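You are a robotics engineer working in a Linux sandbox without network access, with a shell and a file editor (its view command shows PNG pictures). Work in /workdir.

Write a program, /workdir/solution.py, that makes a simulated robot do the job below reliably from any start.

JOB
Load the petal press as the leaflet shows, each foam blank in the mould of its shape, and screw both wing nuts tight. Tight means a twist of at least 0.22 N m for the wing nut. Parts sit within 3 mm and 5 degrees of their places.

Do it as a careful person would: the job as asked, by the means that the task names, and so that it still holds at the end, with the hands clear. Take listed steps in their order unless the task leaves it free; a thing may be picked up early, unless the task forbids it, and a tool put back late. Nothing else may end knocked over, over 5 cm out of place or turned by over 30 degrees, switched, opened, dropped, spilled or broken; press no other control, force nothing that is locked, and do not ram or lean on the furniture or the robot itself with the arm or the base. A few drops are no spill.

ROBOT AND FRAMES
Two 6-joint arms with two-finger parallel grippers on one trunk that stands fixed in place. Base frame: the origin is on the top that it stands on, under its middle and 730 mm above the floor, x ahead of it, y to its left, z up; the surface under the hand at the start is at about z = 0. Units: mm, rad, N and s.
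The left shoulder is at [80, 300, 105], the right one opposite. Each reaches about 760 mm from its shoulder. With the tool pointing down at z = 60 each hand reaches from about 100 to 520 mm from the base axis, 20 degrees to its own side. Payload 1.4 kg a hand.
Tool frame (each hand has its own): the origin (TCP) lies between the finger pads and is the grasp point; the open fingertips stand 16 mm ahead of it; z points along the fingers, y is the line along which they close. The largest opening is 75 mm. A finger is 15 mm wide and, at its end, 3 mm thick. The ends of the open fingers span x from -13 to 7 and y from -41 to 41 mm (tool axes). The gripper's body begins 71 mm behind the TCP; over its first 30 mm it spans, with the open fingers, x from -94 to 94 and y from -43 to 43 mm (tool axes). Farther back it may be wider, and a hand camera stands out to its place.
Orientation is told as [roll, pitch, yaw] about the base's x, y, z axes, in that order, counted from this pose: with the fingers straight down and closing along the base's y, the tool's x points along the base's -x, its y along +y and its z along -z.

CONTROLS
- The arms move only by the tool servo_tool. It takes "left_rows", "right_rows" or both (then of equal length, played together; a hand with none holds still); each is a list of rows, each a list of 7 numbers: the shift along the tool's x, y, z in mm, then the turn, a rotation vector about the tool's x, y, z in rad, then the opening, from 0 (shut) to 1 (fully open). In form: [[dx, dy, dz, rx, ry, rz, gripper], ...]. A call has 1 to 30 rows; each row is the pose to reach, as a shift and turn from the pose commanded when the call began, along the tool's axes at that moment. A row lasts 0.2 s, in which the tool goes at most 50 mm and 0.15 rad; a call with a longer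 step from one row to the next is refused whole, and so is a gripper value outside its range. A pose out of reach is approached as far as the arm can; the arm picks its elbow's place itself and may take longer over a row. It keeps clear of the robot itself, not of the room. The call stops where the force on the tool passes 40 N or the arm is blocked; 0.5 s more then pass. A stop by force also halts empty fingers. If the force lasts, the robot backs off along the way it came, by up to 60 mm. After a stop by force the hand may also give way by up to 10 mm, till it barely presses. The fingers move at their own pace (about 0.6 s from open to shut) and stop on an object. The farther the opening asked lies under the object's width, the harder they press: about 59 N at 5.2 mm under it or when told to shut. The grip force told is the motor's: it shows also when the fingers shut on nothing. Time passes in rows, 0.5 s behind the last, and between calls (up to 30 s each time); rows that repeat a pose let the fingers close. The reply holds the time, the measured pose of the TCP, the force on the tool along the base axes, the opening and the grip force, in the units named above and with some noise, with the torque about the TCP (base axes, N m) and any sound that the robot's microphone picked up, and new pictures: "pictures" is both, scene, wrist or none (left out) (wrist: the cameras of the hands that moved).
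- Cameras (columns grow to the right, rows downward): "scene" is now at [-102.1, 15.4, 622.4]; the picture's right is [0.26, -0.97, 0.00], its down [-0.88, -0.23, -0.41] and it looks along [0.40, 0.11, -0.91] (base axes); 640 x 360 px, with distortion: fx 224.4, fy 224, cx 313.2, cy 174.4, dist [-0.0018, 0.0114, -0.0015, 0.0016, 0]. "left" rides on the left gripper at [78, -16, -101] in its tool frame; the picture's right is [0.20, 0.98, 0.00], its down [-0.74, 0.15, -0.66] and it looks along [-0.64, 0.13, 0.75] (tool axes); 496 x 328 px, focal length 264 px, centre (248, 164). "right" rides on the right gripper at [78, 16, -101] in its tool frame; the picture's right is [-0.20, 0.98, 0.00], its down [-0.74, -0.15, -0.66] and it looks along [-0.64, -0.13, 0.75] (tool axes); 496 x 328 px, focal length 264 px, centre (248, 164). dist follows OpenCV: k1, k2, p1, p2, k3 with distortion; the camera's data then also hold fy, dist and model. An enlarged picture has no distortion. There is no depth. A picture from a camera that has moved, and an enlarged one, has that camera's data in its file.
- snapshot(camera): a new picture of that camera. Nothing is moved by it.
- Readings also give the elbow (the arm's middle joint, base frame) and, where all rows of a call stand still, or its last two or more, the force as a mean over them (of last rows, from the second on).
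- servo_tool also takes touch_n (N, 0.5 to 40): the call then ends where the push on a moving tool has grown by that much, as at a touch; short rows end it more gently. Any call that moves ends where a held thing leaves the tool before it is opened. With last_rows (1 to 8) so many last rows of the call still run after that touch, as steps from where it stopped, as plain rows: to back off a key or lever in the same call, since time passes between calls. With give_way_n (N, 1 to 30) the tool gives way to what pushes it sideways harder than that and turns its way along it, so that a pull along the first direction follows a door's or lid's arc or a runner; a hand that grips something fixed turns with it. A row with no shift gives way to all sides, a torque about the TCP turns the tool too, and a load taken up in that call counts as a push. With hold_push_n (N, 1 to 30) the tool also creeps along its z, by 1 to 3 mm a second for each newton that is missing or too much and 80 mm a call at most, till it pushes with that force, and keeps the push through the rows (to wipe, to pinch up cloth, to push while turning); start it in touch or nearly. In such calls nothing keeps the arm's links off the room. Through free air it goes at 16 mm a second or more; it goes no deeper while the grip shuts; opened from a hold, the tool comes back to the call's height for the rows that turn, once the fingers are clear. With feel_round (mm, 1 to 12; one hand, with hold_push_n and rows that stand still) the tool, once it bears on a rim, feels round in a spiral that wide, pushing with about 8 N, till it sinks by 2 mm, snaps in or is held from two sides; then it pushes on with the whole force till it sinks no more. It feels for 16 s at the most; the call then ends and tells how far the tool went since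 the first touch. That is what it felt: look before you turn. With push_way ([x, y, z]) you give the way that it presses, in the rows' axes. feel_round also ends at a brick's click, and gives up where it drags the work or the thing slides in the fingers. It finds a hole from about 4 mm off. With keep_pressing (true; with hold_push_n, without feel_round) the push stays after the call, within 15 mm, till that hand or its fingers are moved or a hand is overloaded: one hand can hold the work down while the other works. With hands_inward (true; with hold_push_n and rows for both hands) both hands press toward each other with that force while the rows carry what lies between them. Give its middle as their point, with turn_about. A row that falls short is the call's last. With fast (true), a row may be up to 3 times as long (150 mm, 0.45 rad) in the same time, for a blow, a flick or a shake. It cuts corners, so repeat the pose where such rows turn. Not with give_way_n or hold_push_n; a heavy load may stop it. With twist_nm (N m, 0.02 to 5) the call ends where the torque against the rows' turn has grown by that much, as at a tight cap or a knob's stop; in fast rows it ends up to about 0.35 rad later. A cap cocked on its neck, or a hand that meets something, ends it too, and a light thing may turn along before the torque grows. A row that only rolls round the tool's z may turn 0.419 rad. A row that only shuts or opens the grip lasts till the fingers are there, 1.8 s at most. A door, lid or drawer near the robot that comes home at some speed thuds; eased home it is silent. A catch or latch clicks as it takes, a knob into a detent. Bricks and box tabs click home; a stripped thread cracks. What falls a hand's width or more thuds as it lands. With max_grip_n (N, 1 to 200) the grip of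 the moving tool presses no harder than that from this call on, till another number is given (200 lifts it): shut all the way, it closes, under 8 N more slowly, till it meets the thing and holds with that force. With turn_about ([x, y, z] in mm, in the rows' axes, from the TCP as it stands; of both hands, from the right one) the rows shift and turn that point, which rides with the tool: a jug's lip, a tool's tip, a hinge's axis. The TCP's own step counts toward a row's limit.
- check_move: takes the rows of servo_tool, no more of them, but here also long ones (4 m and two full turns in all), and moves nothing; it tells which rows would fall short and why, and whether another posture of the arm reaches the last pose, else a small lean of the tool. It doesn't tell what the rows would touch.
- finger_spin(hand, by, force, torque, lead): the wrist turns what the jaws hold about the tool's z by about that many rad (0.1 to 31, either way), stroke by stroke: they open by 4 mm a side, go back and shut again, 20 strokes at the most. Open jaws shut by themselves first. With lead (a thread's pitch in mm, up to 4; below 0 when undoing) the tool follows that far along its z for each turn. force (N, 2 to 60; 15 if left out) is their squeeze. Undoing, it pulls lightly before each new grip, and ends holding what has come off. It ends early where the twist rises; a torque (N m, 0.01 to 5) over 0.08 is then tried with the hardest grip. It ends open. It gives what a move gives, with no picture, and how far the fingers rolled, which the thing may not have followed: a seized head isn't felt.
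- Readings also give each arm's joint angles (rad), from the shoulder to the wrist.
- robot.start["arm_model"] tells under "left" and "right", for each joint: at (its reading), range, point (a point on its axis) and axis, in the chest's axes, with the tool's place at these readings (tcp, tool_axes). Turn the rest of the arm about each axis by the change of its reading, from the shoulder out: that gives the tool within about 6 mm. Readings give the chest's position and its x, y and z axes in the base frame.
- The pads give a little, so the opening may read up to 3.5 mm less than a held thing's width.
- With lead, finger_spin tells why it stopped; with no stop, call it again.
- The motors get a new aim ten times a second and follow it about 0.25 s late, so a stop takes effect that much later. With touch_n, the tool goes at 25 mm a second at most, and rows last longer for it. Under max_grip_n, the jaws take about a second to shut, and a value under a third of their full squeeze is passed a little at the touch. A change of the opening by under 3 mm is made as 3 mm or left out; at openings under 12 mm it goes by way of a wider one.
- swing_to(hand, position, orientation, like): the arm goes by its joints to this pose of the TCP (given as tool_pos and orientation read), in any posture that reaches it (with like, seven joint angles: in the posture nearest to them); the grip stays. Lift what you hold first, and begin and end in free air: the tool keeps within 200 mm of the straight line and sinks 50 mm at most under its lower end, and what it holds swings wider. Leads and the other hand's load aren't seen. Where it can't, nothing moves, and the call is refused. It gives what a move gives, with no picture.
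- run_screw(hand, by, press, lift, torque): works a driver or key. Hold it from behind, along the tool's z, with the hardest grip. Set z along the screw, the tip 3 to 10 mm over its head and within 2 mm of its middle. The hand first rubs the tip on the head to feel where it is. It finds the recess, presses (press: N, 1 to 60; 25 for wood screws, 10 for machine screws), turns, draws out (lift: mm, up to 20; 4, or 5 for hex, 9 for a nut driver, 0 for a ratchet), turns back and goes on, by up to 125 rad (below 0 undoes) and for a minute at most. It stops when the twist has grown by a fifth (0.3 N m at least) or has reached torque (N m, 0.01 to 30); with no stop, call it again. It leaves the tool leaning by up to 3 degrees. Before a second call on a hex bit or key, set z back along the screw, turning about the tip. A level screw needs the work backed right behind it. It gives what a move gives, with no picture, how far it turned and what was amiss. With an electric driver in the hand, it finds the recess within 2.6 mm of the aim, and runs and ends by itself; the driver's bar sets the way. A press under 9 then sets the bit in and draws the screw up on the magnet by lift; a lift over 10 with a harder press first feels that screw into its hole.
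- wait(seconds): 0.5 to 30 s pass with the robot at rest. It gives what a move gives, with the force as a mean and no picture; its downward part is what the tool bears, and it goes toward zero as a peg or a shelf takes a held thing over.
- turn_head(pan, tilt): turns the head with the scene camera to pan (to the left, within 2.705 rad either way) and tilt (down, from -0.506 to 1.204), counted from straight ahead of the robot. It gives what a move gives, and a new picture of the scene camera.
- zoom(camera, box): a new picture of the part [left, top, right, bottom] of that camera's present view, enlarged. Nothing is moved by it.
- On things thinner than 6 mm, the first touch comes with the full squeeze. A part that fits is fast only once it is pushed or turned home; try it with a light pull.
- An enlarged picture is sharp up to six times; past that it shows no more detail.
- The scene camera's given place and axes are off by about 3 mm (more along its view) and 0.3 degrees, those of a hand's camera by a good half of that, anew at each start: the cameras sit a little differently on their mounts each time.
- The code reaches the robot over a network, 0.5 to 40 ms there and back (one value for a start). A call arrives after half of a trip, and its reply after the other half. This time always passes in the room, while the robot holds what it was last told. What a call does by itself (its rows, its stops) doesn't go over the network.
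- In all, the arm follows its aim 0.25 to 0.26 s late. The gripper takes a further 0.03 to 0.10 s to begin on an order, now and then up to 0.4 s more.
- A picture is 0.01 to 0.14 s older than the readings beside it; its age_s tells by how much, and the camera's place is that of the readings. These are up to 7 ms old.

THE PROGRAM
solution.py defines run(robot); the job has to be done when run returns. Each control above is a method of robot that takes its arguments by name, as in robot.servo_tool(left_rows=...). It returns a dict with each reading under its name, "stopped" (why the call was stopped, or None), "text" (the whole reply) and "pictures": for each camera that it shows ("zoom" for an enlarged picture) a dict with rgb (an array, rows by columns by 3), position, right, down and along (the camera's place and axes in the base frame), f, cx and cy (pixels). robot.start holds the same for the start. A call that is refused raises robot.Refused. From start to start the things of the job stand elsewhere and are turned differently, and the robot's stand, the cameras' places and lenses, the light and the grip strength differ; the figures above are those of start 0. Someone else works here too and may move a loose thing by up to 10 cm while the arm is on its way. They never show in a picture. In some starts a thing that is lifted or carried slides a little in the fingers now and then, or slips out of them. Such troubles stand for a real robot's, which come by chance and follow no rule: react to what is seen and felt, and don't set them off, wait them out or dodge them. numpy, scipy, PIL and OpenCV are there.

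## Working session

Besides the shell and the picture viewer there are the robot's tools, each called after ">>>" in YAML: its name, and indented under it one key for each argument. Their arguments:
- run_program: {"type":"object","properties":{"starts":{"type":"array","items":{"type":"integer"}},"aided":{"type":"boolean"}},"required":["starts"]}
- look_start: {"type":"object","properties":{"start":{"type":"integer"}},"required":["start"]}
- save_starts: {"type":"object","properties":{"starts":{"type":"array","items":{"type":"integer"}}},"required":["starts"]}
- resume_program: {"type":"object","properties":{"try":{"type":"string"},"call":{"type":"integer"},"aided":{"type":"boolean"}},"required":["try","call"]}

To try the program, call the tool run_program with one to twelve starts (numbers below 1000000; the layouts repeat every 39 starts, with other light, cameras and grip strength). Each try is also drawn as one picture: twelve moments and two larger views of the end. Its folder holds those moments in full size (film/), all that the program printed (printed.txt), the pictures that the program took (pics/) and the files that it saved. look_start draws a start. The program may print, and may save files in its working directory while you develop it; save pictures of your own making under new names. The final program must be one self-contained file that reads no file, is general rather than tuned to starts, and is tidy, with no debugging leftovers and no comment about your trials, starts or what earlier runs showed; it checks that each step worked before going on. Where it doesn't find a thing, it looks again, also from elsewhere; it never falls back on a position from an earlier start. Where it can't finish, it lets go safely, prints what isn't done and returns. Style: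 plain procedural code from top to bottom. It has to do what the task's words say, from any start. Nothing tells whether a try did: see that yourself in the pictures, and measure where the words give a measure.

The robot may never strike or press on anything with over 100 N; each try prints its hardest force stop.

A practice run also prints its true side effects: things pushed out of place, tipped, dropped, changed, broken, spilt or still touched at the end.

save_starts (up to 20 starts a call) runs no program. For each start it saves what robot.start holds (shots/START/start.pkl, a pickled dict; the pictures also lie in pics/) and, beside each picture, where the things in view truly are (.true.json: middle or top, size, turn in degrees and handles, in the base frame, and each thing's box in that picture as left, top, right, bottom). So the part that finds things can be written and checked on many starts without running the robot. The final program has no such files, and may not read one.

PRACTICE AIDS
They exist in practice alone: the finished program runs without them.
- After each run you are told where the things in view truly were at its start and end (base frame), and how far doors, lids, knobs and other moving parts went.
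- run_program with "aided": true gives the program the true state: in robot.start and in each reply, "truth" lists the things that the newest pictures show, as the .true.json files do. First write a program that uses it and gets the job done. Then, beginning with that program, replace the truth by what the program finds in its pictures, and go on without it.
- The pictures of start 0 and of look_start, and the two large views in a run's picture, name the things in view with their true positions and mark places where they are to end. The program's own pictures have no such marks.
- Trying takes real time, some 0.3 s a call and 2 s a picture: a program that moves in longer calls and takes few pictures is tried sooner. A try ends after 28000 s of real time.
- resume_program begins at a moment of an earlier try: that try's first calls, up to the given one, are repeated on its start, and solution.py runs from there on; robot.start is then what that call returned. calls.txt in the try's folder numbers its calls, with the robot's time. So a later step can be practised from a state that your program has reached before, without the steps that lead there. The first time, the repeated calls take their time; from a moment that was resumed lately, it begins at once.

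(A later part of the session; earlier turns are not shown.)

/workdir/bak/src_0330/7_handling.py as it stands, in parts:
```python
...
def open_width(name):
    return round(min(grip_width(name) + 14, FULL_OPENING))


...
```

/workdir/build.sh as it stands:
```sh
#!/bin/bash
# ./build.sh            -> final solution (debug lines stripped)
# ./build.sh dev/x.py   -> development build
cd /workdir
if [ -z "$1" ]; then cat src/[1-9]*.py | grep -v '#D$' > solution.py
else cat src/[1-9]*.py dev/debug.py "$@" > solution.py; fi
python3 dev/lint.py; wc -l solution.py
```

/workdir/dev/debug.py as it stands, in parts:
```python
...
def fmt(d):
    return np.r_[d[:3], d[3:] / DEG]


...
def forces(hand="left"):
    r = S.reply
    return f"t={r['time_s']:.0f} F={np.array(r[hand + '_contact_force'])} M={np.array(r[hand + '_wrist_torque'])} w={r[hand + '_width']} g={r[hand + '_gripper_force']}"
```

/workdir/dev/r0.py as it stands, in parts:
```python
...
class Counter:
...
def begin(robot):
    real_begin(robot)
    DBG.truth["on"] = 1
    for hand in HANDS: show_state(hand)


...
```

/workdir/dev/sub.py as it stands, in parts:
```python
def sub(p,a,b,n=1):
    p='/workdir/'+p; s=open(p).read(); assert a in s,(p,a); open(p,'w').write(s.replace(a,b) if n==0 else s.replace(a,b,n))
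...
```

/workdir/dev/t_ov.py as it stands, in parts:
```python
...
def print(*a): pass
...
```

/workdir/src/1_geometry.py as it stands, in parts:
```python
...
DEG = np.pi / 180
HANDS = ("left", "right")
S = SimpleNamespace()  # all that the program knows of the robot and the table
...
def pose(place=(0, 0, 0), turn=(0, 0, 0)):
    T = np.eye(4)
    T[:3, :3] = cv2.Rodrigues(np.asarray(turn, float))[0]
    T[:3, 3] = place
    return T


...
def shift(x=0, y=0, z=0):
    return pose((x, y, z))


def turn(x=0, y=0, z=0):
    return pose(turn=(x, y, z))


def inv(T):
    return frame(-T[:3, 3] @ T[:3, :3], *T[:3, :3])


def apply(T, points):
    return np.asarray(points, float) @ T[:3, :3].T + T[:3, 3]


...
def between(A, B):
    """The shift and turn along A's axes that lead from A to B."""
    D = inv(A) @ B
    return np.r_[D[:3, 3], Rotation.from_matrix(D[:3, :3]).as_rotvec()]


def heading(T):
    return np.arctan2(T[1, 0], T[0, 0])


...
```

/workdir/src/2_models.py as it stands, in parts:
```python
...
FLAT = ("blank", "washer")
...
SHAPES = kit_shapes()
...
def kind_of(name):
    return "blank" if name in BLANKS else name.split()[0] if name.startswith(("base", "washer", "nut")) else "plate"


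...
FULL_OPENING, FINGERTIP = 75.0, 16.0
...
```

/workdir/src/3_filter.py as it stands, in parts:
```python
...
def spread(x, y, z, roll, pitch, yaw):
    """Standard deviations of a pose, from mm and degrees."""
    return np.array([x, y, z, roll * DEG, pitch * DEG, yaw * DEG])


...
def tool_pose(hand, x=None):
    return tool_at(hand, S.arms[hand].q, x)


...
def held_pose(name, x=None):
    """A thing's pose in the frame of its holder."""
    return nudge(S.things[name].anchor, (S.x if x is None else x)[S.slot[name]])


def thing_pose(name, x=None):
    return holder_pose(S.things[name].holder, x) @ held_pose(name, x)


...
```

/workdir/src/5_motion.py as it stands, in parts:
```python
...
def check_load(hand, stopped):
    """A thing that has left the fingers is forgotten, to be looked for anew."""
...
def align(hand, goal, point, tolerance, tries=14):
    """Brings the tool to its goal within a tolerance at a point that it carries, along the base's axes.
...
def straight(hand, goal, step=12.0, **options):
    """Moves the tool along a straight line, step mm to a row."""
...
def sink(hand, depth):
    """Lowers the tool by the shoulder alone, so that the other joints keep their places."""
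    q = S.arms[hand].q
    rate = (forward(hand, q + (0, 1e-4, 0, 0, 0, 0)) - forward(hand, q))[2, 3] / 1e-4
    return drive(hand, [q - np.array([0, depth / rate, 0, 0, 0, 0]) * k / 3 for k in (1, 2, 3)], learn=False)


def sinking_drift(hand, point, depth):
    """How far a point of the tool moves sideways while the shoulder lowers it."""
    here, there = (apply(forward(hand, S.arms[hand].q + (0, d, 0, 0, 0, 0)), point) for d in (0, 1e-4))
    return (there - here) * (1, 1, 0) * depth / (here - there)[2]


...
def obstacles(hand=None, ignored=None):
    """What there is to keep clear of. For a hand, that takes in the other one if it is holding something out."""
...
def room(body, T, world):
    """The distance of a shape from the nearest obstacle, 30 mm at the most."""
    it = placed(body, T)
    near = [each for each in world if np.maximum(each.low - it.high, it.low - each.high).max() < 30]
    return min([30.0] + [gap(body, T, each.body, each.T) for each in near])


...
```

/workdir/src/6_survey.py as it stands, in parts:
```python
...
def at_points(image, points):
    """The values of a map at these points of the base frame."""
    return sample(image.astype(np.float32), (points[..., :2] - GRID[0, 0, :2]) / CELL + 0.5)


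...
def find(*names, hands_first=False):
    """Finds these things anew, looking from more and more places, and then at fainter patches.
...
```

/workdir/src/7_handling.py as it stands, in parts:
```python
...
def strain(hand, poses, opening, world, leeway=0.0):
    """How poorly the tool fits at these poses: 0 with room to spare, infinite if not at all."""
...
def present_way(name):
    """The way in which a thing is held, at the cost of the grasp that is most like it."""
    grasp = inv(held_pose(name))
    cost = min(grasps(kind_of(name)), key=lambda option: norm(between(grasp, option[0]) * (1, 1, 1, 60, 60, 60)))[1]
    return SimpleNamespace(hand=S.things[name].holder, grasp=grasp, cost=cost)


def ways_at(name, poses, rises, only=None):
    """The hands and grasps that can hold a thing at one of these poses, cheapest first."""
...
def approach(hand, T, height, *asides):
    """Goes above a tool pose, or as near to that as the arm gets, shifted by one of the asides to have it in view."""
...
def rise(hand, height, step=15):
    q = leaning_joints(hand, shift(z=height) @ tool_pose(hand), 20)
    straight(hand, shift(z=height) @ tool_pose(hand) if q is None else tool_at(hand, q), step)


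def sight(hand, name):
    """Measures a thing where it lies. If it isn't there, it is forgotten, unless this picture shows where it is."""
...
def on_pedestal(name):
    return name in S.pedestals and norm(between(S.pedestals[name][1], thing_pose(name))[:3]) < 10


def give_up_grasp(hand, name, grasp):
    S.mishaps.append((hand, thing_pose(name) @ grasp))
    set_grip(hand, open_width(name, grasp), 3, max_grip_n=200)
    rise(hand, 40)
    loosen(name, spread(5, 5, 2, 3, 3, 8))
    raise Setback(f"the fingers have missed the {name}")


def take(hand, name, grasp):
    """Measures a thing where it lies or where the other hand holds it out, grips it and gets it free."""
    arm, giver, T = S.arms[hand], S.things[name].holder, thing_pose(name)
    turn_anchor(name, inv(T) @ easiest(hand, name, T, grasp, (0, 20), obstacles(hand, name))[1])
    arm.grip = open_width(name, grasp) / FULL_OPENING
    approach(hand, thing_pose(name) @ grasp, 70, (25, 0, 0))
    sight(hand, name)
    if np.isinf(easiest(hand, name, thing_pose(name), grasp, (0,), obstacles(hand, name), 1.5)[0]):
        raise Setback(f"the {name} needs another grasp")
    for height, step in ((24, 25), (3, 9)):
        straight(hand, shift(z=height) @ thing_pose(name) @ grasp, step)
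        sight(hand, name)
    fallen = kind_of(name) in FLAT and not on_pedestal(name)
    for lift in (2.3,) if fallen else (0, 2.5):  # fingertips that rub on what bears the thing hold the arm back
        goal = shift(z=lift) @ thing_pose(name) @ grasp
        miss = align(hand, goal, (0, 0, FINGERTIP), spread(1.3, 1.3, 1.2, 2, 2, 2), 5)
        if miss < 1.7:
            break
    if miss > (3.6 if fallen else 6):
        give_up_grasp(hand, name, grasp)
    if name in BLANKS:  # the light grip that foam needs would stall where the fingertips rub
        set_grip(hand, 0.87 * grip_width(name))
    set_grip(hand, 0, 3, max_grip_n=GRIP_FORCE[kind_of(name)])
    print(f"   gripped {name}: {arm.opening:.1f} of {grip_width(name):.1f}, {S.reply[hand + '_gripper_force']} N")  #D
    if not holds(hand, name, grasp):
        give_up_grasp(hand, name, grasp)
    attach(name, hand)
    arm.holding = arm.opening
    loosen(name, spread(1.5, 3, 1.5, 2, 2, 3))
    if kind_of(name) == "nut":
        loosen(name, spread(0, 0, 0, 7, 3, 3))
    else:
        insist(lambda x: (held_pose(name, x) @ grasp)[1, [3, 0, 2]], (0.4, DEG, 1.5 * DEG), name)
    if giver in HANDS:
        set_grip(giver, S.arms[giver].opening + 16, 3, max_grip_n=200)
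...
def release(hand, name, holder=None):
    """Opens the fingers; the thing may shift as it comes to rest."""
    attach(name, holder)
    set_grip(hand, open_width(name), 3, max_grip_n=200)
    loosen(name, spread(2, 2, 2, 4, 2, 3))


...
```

```bash
cd /workdir && cat src/2_models.py | sed -n 1,157p; cat dev/debug.py | head -80
```

```text
# ---------------------------------------------------------------- the kit

LAYERS = (("blue", "leaf"), ("orange", "lily"), ("teal", "tulip"))  # the leaflet's moulds and blanks, bottom up
STACK = ["base", *(name for colour, blank in LAYERS for name in (colour + " mould", blank, colour + " cover")), "bar"]
BLANKS = {"leaf": (44.5, 17.0, 2.0), "lily": (40.5, 19.5, 1.37), "tulip": (32.5, 21.0, 0.95)}
STUD_X, STUD_R, STUD_TOP = 70.0, 4.0, 118.0
BASE_H, PLATE_H, BAR_H, BLANK_H, WASHER_H = 14.0, 12.0, 14.0, 3.0, 2.0
BOARD_H, PEDESTAL_H, HOLLOW = 6.0, 14.0, 3.5
HUB_R, HUB_H, PITCH = 8.25, 11.65, 1.25
THREAD_TOP, NUT_SEAT = 109.3, 102.0  # a nut slides on freely down to the first and is screwed down to the second
WING = ((8, 3.2), (13.8, 4.7), (19.6, 12.8), (18.7, 19.2), (17.5, 20.7), (15.7, 21.4), (12.3, 21.1), (10.9, 20.2),
        (6.8, 11.2))  # a wing's outline: radius, height
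TIGHT = 0.22
FLAT = ("blank", "washer")


def plate_shape(width, height, rims=()):
    holes = [rim(oval(4.9, 4.9) + (x, 0), height) for x in (-STUD_X, STUD_X)]
    return shape([box((-85, 85), (-width / 2, width / 2), (0, height))], holes + list(rims))


@lru_cache(maxsize=None)
def blank_shape(name, width):
    a, _, power = BLANKS[name]
    return shape([prism(oval(a, width / 2, power), 0, BLANK_H)])


def kit_shapes():
    studs = [prism(oval(STUD_R, STUD_R, corners=16) + (x, 0), BASE_H, STUD_TOP) for x in (-STUD_X, STUD_X)]
    wings = [solid([(x, side * r, z) for r, z in WING for x in (-1.65, 1.65)], 1.5) for side in (-1, 1)]
    shapes = {"base": shape([box((-100, 100), (-50, 50), (0, BASE_H))] + studs), "bar": plate_shape(48, BAR_H)}
    for colour, blank in LAYERS:
        a, b, power = BLANKS[blank]
        shapes[colour + " mould"] = plate_shape(56, PLATE_H, [rim(oval(a + 1, b + 1, power), PLATE_H)])
        shapes[colour + " cover"] = plate_shape(56, PLATE_H)
        shapes[blank] = blank_shape(blank, 2 * b)
    for k in "12":
        shapes["washer " + k] = shape([prism(oval(12, 12, corners=36), 0, WASHER_H)], [rim(oval(4.7, 4.7), WASHER_H)])
        shapes["nut " + k] = shape([prism(oval(HUB_R, HUB_R, corners=32), 0, HUB_H, 1.5)] + wings)
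    return shapes


SHAPES = kit_shapes()


def grip_width(name):
    return 2 * SHAPES[name].points[:, 1].max()


def on_ends(grasp):
    """Whether a tool pose in a thing's frame closes along its z, as on the hub of a nut that lies on its side."""
    return abs(grasp[2, 1]) > 0.7


def open_width(name, grasp=np.eye(4)):
    return 46 if on_ends(grasp) else round(min(grip_width(name) + 14, FULL_OPENING))


def kind_of(name):
    return "blank" if name in BLANKS else name.split()[0] if name.startswith(("base", "washer", "nut")) else "plate"


# ---------------------------------------------------------------- the robot

# Joints, the same way round for both arms: base yaw, shoulder, elbow and wrist pitch, wrist yaw, roll.
ARM_FOOT = {"left": np.array([60.0, 300.0, 0.0]), "right": np.array([60.0, -300.0, 0.0])}
SHOULDER_OUT, SHOULDER_UP, UPPER_ARM, WRIST_LINK = 20.1, 104.9, 264.0, 74.0
FOREARM, FOREARM_BEND = np.hypot(245.0, 60.0), np.arctan2(60.0, 245.0)
WRIST_IN_TOOL = np.array([-44.0, 0.0, -166.3])
JOINT_LOW = np.array([-2.55, -1.536, 0.035, -1.536, -1.536, -2.059])
JOINT_HIGH = np.array([2.55, 2.059, 3.054, 1.536, 1.536, 2.059])
FULL_OPENING, FINGERTIP = 75.0, 16.0
FINGER = ((13.4, -5.3, -0.3, 2.5), (-13.15, -30.0, 0.8, 7.2), (-56.0, -61.5, 2.5, 25.1))  # z, rear x, inner, outer y
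MOUNT = {hand: shift(77.6, 16.1 * side, -101.2) @ turn(z=0.204 * side) @ turn(y=-0.7163) @ turn(z=np.pi / 2)
         for hand, side in zip(HANDS, (-1, 1))}  # the hand cameras in the tool frames
HAND_BODY = shape([box((-94, 8), (-48, 48), (-101, -64), 8)])
DOWN = turn(y=np.pi)  # the tool pointing straight down


@lru_cache(maxsize=None)
def finger_shape(opening, spacing=3.0):
    levels = [[(x, opening / 2 + y, z) for x in (rear, 6.5) for y in (inner, outer)]
              for z, rear, inner, outer in FINGER]
    fingers = shape([solid(np.array(a + b) * (1, side, 1), spacing)
                     for a, b in zip(levels, levels[1:]) for side in (-1, 1)])
    fingers.edges = fingers.edges[(np.abs(fingers.edges[:, 5]) > 0.1) | (fingers.edges[:, 2] > 0)]  # not the seams
    return fingers


@lru_cache(maxsize=None)
def hand_shape(hand, opening):
    """Fingers, body, wrist motor and camera, for keeping clear of things."""
    y = MOUNT[hand][1, 3]
    parts = [box((-94, 8), (-58, 58), (-101, -56), 8), box((-80, -8), (-36, 36), (-205, -101), 12),
             box((58, 96), (y - 19, y + 19), (-122, -82), 8), box((0, 70), (y - 14, y + 14), (-135, -100), 12)]
    return shape(finger_shape(opening, 5.0).solids + parts)


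def other_hand(hand):
    return HANDS[hand == "left"]


def nearer_hand(T):
    return min(HANDS, key=lambda hand: norm(T[:3, 3] - ARM_FOOT[hand]))


def arm_points(hand, q):
    """Shoulder, elbow, wrist pitch joint and wrist centre."""
    out, up = np.array([np.cos(q[0]), np.sin(q[0]), 0]), np.array([0, 0, 1.0])
    points = [ARM_FOOT[hand] + SHOULDER_OUT * out + SHOULDER_UP * up]
    for length, angle in ((UPPER_ARM, q[1]), (FOREARM, q[1] + q[2] - FOREARM_BEND), (WRIST_LINK, q[1] + q[2] + q[3])):
        points.append(points[-1] + length * (np.sin(angle) * out + np.cos(angle) * up))
    return np.array(points)


def arm_shape(hand, q):
    """The arm's pillar and links in the base frame."""
    joints = np.vstack([ARM_FOOT[hand], arm_points(hand, q)])
    ball = np.array([c for c in product((-1, 0, 1), repeat=3) if any(c)])
    ball = ball / norm(ball)[:, None]
    return shape([solid(np.vstack([a + r * ball, b + r * ball]), 40)
                  for a, b, r in zip(joints, joints[1:], (55, 55, 50, 50))])


def forward(hand, q):
    T = turn(z=q[0]) @ turn(y=q[1] + q[2] + q[3]) @ turn(x=-q[4]) @ turn(z=q[5])
    T[:3, 3] = arm_points(hand, q)[-1] - T[:3, :3] @ WRIST_IN_TOOL
    return T


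def backward(hand, T):
    """The joint angles for a tool pose; the arm is stretched out where the pose is too far away."""
    wrist = apply(T, WRIST_IN_TOOL) - ARM_FOOT[hand]
    yaw = np.arctan2(wrist[1], wrist[0])
    M = turn(z=-yaw) @ T
    pitch = np.arctan2(M[0, 2], M[2, 2]) % (2 * np.pi)
    out = np.hypot(*wrist[:2]) - SHOULDER_OUT - WRIST_LINK * np.sin(pitch)
    up = wrist[2] - SHOULDER_UP - WRIST_LINK * np.cos(pitch)
    bend = np.arccos(np.clip((out ** 2 + up ** 2 - UPPER_ARM ** 2 - FOREARM ** 2) / (2 * UPPER_ARM * FOREARM), -1, 1))
    shoulder = np.arctan2(out, up) - np.arctan2(FOREARM * np.sin(bend), UPPER_ARM + FOREARM * np.cos(bend))
    elbow = bend + FOREARM_BEND
    return np.array([yaw, shoulder, elbow, pitch - shoulder - elbow, np.arcsin(np.clip(M[1, 2], -1, 1)),
                     np.arctan2(M[1, 0], M[1, 1])])


def joint_room(q):
    """How far the joints are from their limits, and the arm from being stretched out or over its own foot."""
    out = (arm_points("left", np.r_[0, q[1:]])[-1] - ARM_FOOT["left"])[0]
    return min((q - JOINT_LOW).min(), (JOINT_HIGH - q).min(), q[2] - FOREARM_BEND - 0.35, (out - 50) / 300)


def read_pose(reply, hand):
    T = pose(reply[hand + "_tool_pos"])
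    T[:3, :3] = Rotation.from_euler("xyz", reply[hand + "_orientation"]).as_matrix() @ DOWN[:3, :3]
    return T




# ================================================================ development helpers
import pickle, time
np.set_printoptions(precision=2, suppress=True, linewidth=200)
DBG = SimpleNamespace(n=0, save=True, truth={})


def fmt(d):
    return np.r_[d[:3], d[3:] / DEG]


def debug_fit(view, name, body, Z, found, chi):
    DBG.n += 1
    ok = hasattr(found, "d")
    print(f"   fit#{DBG.n} {view.camera} {name}: " + (f"q={found.quality:.2f} n={found.count} chi={chi:.1f} d={fmt(found.d)}" if ok else "not in view"))
    if not DBG.save:
        return
    im = cv2.resize(view.rgb, None, fx=2, fy=2, interpolation=cv2.INTER_CUBIC)
    bl = blockers_for(view, name)
    for T, col in ((Z, (255, 0, 255)),) + (((nudge(Z, found.d), (0, 255, 0)),) if ok else ()):
        E, _ = visible_edges(view, body, T, bl)
        for u, v in project(view, apply(T, E[:, :3])) * 2:
            im[int(v) - 1:int(v) + 1, int(u) - 1:int(u) + 1] = col
    cv2.imwrite(f"fit{DBG.n:03d}_{name.replace(' ', '_')}.jpg", im[..., ::-1], [1, 85])


def dev_start(robot):
    S.robot, S.reply = robot, robot.start
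    start_arms()
    start_filter()
    S.lenses = {c: as_view(c, robot.start["pictures"][c]) for c in robot.start["pictures"]}


def truth_things(robot, noise=1.0):
    """Things from the practice truth, as a survey would give them."""
    rng = np.random.default_rng(0)
    seen = {}
    for t in DBG.all_truth:
        seen[(t["name"], tuple(t["centre"]))] = t
    L = list(seen.values())
    def of(n, key): return sorted([t for t in L if t["name"] == n], key=key)
    named = {"base": of("press base", lambda t: 0)[0], "bar": of("clamp bar", lambda t: 0)[0]}
    for n in BLANKS:
        if of(n + " blank", lambda t: 0): named[n] = of(n + " blank", lambda t: 0)[0]
    named.update(zip(("teal mould", "blue mould", "orange mould"), of("petal mould", lambda t: t["centre"][0])))
    named.update(zip(("teal cover", "orange cover", "blue cover"), of("mould cover", lambda t: t["centre"][0])))
    named.update(zip(("washer 1", "washer 2"), of("washer", lambda t: -t["centre"][1])))
    named.update(zip(("nut 1", "nut 2"), of("wing nut", lambda t: -t["centre"][1])))
    DBG.named = named
    for n, t in named.items():
        T = pose(t["centre"], (0, 0, t["yaw"] * DEG))
        sig = spread(2, 2, 2, 4, 4, 2)
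        if n.startswith("nut"):
            T = T @ turn(x=np.pi / 2) @ shift(z=-11) @ turn(z=np.pi / 2); sig = spread(2, 2, 2, 5, 3, 12)
        else:
            T = T @ shift(z=-t["size"][2] / 2)
        if n == "base": sig = spread(2, 2, 0.2, 0.05, 0.05, 1)
        set_thing(n, T, sig)


def gather_truth(reply):
    DBG.all_truth = getattr(DBG, "all_truth", []) + list(reply.get("truth") or [])


def show_truth(reply, *words):
    for t in reply.get("truth") or []:
        if any(w in t["name"] for w in words):
            print("   TRUTH", {k: v for k, v in t.items() if k not in ("box", "size")})


def show_state(hand):
    sd = np.sqrt(np.diag(S.P))
    for key in (hand + " zeros", hand + " sag"):
        print("  ", key, S.x[S.slot[key]] / DEG, "+-", sd[S.slot[key]] / DEG)
    print("   foot", S.x[S.slot[hand + " foot"]], "+-", sd[S.slot[hand + " foot"]])
    for key in (hand + " mount", "scene"):
        print("  ", key, fmt(S.x[S.slot[key]]), "+-", fmt(sd[S.slot[key]]))
```

```bash
cd /workdir && cp -r src bak/src_1445 && cat dev/sub.py && sed -n 80,140p dev/debug.py && sed -n 1,40p src/6_survey.py && grep -n "def heading" -A4 src/1_geometry.py && grep -n "def between" -A5 src/1_geometry.py && grep -n "def stray" -A12 src/4_vision.py && grep -n "def observe" -A40 src/4_vision.py
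```

```text
def sub(p,a,b,n=1):
    p='/workdir/'+p; s=open(p).read(); assert a in s,(p,a); open(p,'w').write(s.replace(a,b) if n==0 else s.replace(a,b,n))
def redef(p,name,new):
    """replace a top-level function"""
    import re
    p='/workdir/'+p; s=open(p).read(); m=re.search(r'^def '+name+r'\(.*?(?=^\S|\Z)',s.replace('\n\n\n','\n\n\n'),re.S|re.M)
    i=s.index('\ndef '+name+'(')+1; j=s.index('\n\n\n',i)
    open(p,'w').write(s[:i]+new.strip('\n')+s[j:])

def show_thing(name):
    T = thing_pose(name); sd = np.sqrt(np.diag(S.P))[S.slot[name]]
    print("   THING", name, T[:3, 3], "yaw", round(heading(T) / DEG, 1), "z-axis", T[:3, 2], "+-", fmt(sd))


import builtins
LOG = open("log.txt", "w") if __name__ != "offline" else None


def print(*a):
    if LOG is None:
        return builtins.print(*a)
    builtins.print(*a, file=LOG, flush=True)
    if a and isinstance(a[0], str) and a[0].startswith(("!", "Giving", "Not done", "The ")):
        builtins.print(*a)


def show_rel(a, b):
    D = inv(thing_pose(b)) @ thing_pose(a)
    if D[0, 0] < 0: D = D @ turn(z=np.pi)
    print(f"   REL {a} on {b}", fmt(between(pose(), D)))


def dev_setup(robot, hands=("left",)):
    dev_start(robot)
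    gather_truth(robot.start)
    for hand in HANDS:
        travel(hand, PARKED)
    r = take_reply(robot.turn_head(pan=0.15, tilt=1.05))
    gather_truth(r)
    S.lenses["scene"] = as_view("scene", r["pictures"]["scene"])
    truth_things(robot)
    for n in S.things:
        observe(zoom("scene", apply(thing_pose(n), SHAPES[n].points)), n)


def checkpoint(tag):
    state = {k: v for k, v in vars(S).items() if k not in ("robot",)}
    def plain(v):
        if isinstance(v, SimpleNamespace): return v
        return v
    state["reply"] = {k: v for k, v in S.reply.items() if k != "pictures"}
    pickle.dump((state, vars(DBG)), open(f"{tag}.pkl", "wb"))
    print("CHECKPOINT", tag, "time", S.reply["time_s"])


def restore(robot, path):
    state, dbg = pickle.load(open(path, "rb"))
    vars(S).update(state); vars(DBG).update(dbg); S.robot = robot


def forces(hand="left"):
    r = S.reply
    return f"t={r['time_s']:.0f} F={np.array(r[hand + '_contact_force'])} M={np.array(r[hand + '_wrist_torque'])} w={r[hand + '_width']} g={r[hand + '_gripper_force']}"
# ---------------------------------------------------------------- surveying the table

CELL = 2.0  # mm to a pixel of the map, a picture of the table as from straight above
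GRID = np.stack(np.meshgrid(np.arange(-90, 660, CELL), np.arange(-630, 780, CELL), [15.0]), axis=-1)[:, :, 0]
COLOURS = {  # log red and log blue over green, and log brightness, against the table's grey; then how far they vary
    "table": ((0, 0, -0.1), (0.06, 0.06, 0.35)), "wood": ((0.2, -0.37, -0.2), (0.08, 0.12, 0.4)),
    "base": ((-0.06, 0.07, -0.9), (0.12, 0.12, 0.25)), "washer": ((0.05, -0.07, -0.7), (0.11, 0.14, 0.3)),
    "nut": ((0.22, -1.0, -0.9), (0.12, 0.25, 0.8)), "nut, lit": ((0.15, -0.9, -0.2), (0.1, 0.22, 0.35)),
    "nut, glinting": ((-0.01, -0.55, 0.17), (0.075, 0.22, 0.2)), "blue": ((-0.57, 0.46, -0.55), (0.2, 0.15, 0.5)),
    "orange": ((0.46, -0.85, -0.5), (0.11, 0.25, 0.5)), "teal": ((-0.86, 0.02, -0.45), (0.3, 0.12, 0.5)),
    "leaf": ((-1.2, -0.75, -1.0), (0.4, 0.25, 0.5)), "lily": ((-0.02, 0.02, 0.35), (0.08, 0.08, 0.27)),
    "tulip": ((2.2, 0.56, -1.1), (0.7, 0.5, 0.5))}
RESTING = {"base": (0, spread(40, 40, 0.2, 0.05, 0.05, 3)), "plate": (4, spread(40, 40, 3, 4, 2.5, 3)),
           "blank": (10, spread(40, 40, 4, 4, 3, 5)), "washer": (10, spread(40, 40, 4, 2, 2, 1)),
           "nut": (3, spread(40, 40, 3, 5, 5, 8))}  # the height at which things lie, and the doubt about a new find
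SWUNG_IN = np.array([0.6, 0.45, 0.85, 0.3, 0, 0])  # the right arm reaching inward, to show the table behind it


def covered(view, bodies):
    """The pixels of a picture that these shapes cover, each given with its pose in the base frame."""
    mask, back = np.zeros(view.size[::-1], np.uint8), inv(eye_pose(view))
    for body, T in bodies:
        for points in (apply(back @ T, part.corners) for part in body.solids):
            if points[:, 2].max() > 20:
                pixels = project(view, np.maximum(points, (-9e9, -9e9, 20)))
                cv2.fillConvexPoly(mask, cv2.convexHull(pixels.astype(np.int32)), 1)
    return mask


def colour_of(name):
    return "wood" if name == "bar" else name.split()[0]


def tones(rgb):
    logs = np.log(rgb + 4)
    return np.stack([logs[..., 0] - logs[..., 1], logs[..., 2] - logs[..., 1], logs.mean(axis=-1)], axis=-1)


def likeness(rgb, grey, colour):
    """How well each pixel matches a colour, from 0 to 1, in a picture with these tones for the table's grey.
77:def heading(T):
78-    return np.arctan2(T[1, 0], T[0, 0])
79-
80-
81-def norm(v):
71:def between(A, B):
72-    """The shift and turn along A's axes that lead from A to B."""
73-    D = inv(A) @ B
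74-    return np.r_[D[:3, 3], Rotation.from_matrix(D[:3, :3]).as_rotvec()]
75-
76-
176:def stray(name):
177-    """How far a thing may have got from where it is thought to be: by a knock, or by sliding in the fingers."""
178-    if S.things[name].holder not in HANDS:
179-        return spread(4, 4, 1, 0.5, 0.5, 2.5)
180-    return spread(4, 3, 4, 18, 18, 18) if kind_of(name) == "nut" else spread(9, 1, 4, 2, 13, 4)
181-
182-
183-def observe(view, name, least=0.55):
184-    """Fits a thing, or the camera's own fingers, in a picture just taken, and learns from it.
185-    True if it is there, False if it isn't, None if too little of it would show."""
186-    if view is None:
187-        return None
188-    if name == "fingers":
183:def observe(view, name, least=0.55):
184-    """Fits a thing, or the camera's own fingers, in a picture just taken, and learns from it.
185-    True if it is there, False if it isn't, None if too little of it would show."""
186-    if view is None:
187-        return None
188-    if name == "fingers":
189-        body, target = finger_shape(S.arms[view.camera].opening), lambda x: tool_pose(view.camera, x)
190-    else:
191-        body, target = shape_of(name), lambda x: thing_pose(name, x)
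192-
193-    def relative(x):
194-        return inv(eye_pose(view, x)) @ target(x)
195-
196-    J = pose_jacobian(relative, name, view.camera)
197-    floor = np.diag(spread(0.25, 0.25, 0.3, 0.15, 0.15, 0.1) ** 2)
198-    Z, prior, blockers = relative(S.x), J @ S.P @ J.T + floor, blockers_for(view, name)
199-    shown = len(visible_edges(view, body, Z, blockers)[0])
200-    well_shown = shown > min(0.2 * len(body.edges), 110)
201-    if shown < 16:
202-        print(f"   fit {view.camera} {name}: only {shown}")  #D
203-        return None
204-    found = fit(view, body, Z, prior, blockers)
205-    if found.quality < 0.72 and well_shown and name != "fingers":
206-        wider = fit(view, body, Z, 4 * prior + np.diag(stray(name) ** 2), blockers)
207-        found = wider if wider.merit > found.merit + 0.1 else found
208-    if found.quality < least:
209-        debug_fit(view, name, body, Z, found, 0)  #D
210-        return False if well_shown else None
211-    d = np.linalg.solve(np.linalg.inv(prior) + found.information, found.pull)
212-    surprise = d @ np.linalg.solve(prior, d)
213-    debug_fit(view, name, body, Z, found, surprise)  #D
214-    if surprise > 20 and not well_shown:
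215-        return None
216-    if surprise > 20 and view.camera != "scene":
217-        loosen(view.camera + " play", 2 * PLAY)
218-    if surprise > 50 and name != "fingers":
219-        loosen(name, np.abs(found.d) * ((1, 1, 0, 0, 0, 1) if name == "base" else 1))
220-    update(J, found.information, found.pull, floor)
221-    return True
222-
223-
```

```bash
cd /workdir && python3 - <<'E'
exec(open('dev/sub.py').read())
sub('src/5_motion.py','''def sinking_drift(''','''def touch_down(hand):
    """Lowers the fingertips till they stand on something."""
    for _ in range(3):
        height = tool_pose(hand)[2, 3]
        sink(hand, 5)
        print("   touch", height - tool_pose(hand)[2, 3], forces(hand))  #D
        if tool_pose(hand)[2, 3] > height - 3:
            break


def sinking_drift(''')
sub('src/7_handling.py','''def give_up_grasp(''','''def levelled(T):
    """The pose of a thing that lies flat, with a slight tilt taken for an error of measurement."""
    return pose(T[:3, 3], (0, 0, heading(T))) if T[2, 2] > np.cos(7 * DEG) else T


def give_up_grasp(''')
sub('src/7_handling.py','''    for height, step in ((24, 25), (3, 9)):
        straight(hand, shift(z=height) @ thing_pose(name) @ grasp, step)
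        sight(hand, name)
    fallen = kind_of(name) in FLAT and not on_pedestal(name)
    for lift in (2.3,) if fallen else (0, 2.5):  # fingertips that rub on what bears the thing hold the arm back
        goal = shift(z=lift) @ thing_pose(name) @ grasp
        miss = align(hand, goal, (0, 0, FINGERTIP), spread(1.3, 1.3, 1.2, 2, 2, 2), 5)
        if miss < 1.7:
            break
    if miss > (3.6 if fallen else 6):
        give_up_grasp(hand, name, grasp)
''','''    fallen = kind_of(name) in FLAT and not on_pedestal(name)
    for height, step in ((24, 25), (3 + 3 * fallen, 9)):
        straight(hand, shift(z=height) @ thing_pose(name) @ grasp, step)
        sight(hand, name)
    goal = (levelled(thing_pose(name)) if fallen else thing_pose(name)) @ grasp
    for lift in (4.5,) if fallen else (0, 2.5):  # fingertips that rub on what bears the thing hold the arm back
        miss = align(hand, shift(z=lift) @ goal, (0, 0, FINGERTIP), spread(1.3, 1.3, 1.2, 2 - fallen, 2, 2), 5)
        if miss < 1.7:
            break
    if fallen:
        touch_down(hand)
        print("   stand", tool_pose(hand)[2, 3] - goal[2, 3], thing_pose(name)[2])  #D
    if miss > 6 or fallen and tool_pose(hand)[2, 3] > goal[2, 3] + 5.5:
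        give_up_grasp(hand, name, grasp)
''')
E
cat > dev/x_pick.py <<'E'


def lean_of(grasp):
    return round(between(turn(x=np.pi), grasp)[4] / DEG)


def trial_place(name, way, rng):
    world = obstacles(ignored=name)
    for k in range(3000):
        T = pose((rng.uniform(150, 430), rng.uniform(50, 480), 0), (0, 0, rng.uniform(0, 2 * np.pi)))
        g = at_points(S.ground, apply(T, SHAPES[name].points * (1.1, 1.9, 1))[None])
        if np.isnan(g).mean() < 0.2 and np.nanmax(g) - np.nanmin(g) < 1 and room(SHAPES[name], shift(z=np.nanmax(g)) @ T, world) > 20:
            T = shift(z=np.nanmax(g) + 6) @ T
            if strain(way.hand, [T @ inv(held_pose(name))], open_width(name), world) < 6:
                return T


def experiment():
    rng = np.random.default_rng(int(S.reply["time_s"] * 10))
    for name in ("leaf", "washer 1", "tulip"):
        for trial in range(4):
            try:
                if name not in S.things and not find(name):
                    print("! lost", name); break
                if S.things[name].holder not in HANDS:
                    ways = ways_at(name, [thing_pose(name)], (0, 20))
                    if not ways:
                        print("! no ways", name); break
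                    first = on_pedestal(name)
                    ways = [w for w in ways if w.cost < ways[0].cost + 3]
                    way = ways[0] if first else ways[rng.integers(len(ways))]
                    z = thing_pose(name)[2, 3]
                    tag = f"{name} lean {lean_of(way.grasp)} z {z:.0f} {'ped' if first else ''}"
                    take(way.hand, name, way.grasp)
                    rise(way.hand, 60)
                    check_load(way.hand, None)
                    print("! OK", tag, fmt(between(inv(way.grasp), held_pose(name))), S.arms[way.hand].opening)
                way = present_way(name)
                T = trial_place(name, way, rng)
                tag = "placing"
                approach(way.hand, T @ inv(held_pose(name)), 35)
                straight(way.hand, T @ inv(held_pose(name)), 10)
                release(way.hand, name)
                rise(way.hand, 45)
                del S.things[name]
            except Setback as s:
                print("! FAIL", tag, s)
        if name not in S.things: find(name)


def run(robot):
    try:
        begin(Counter(robot))
        experiment()
    except Exception as e:
        import traceback
        print(traceback.format_exc())
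        print("! CRASH", traceback.extract_tb(e.__traceback__)[-1][1:3], repr(e)[:150])
E
./build.sh dev/r0.py dev/x_pick.py
```

```text
2356 solution.py
```

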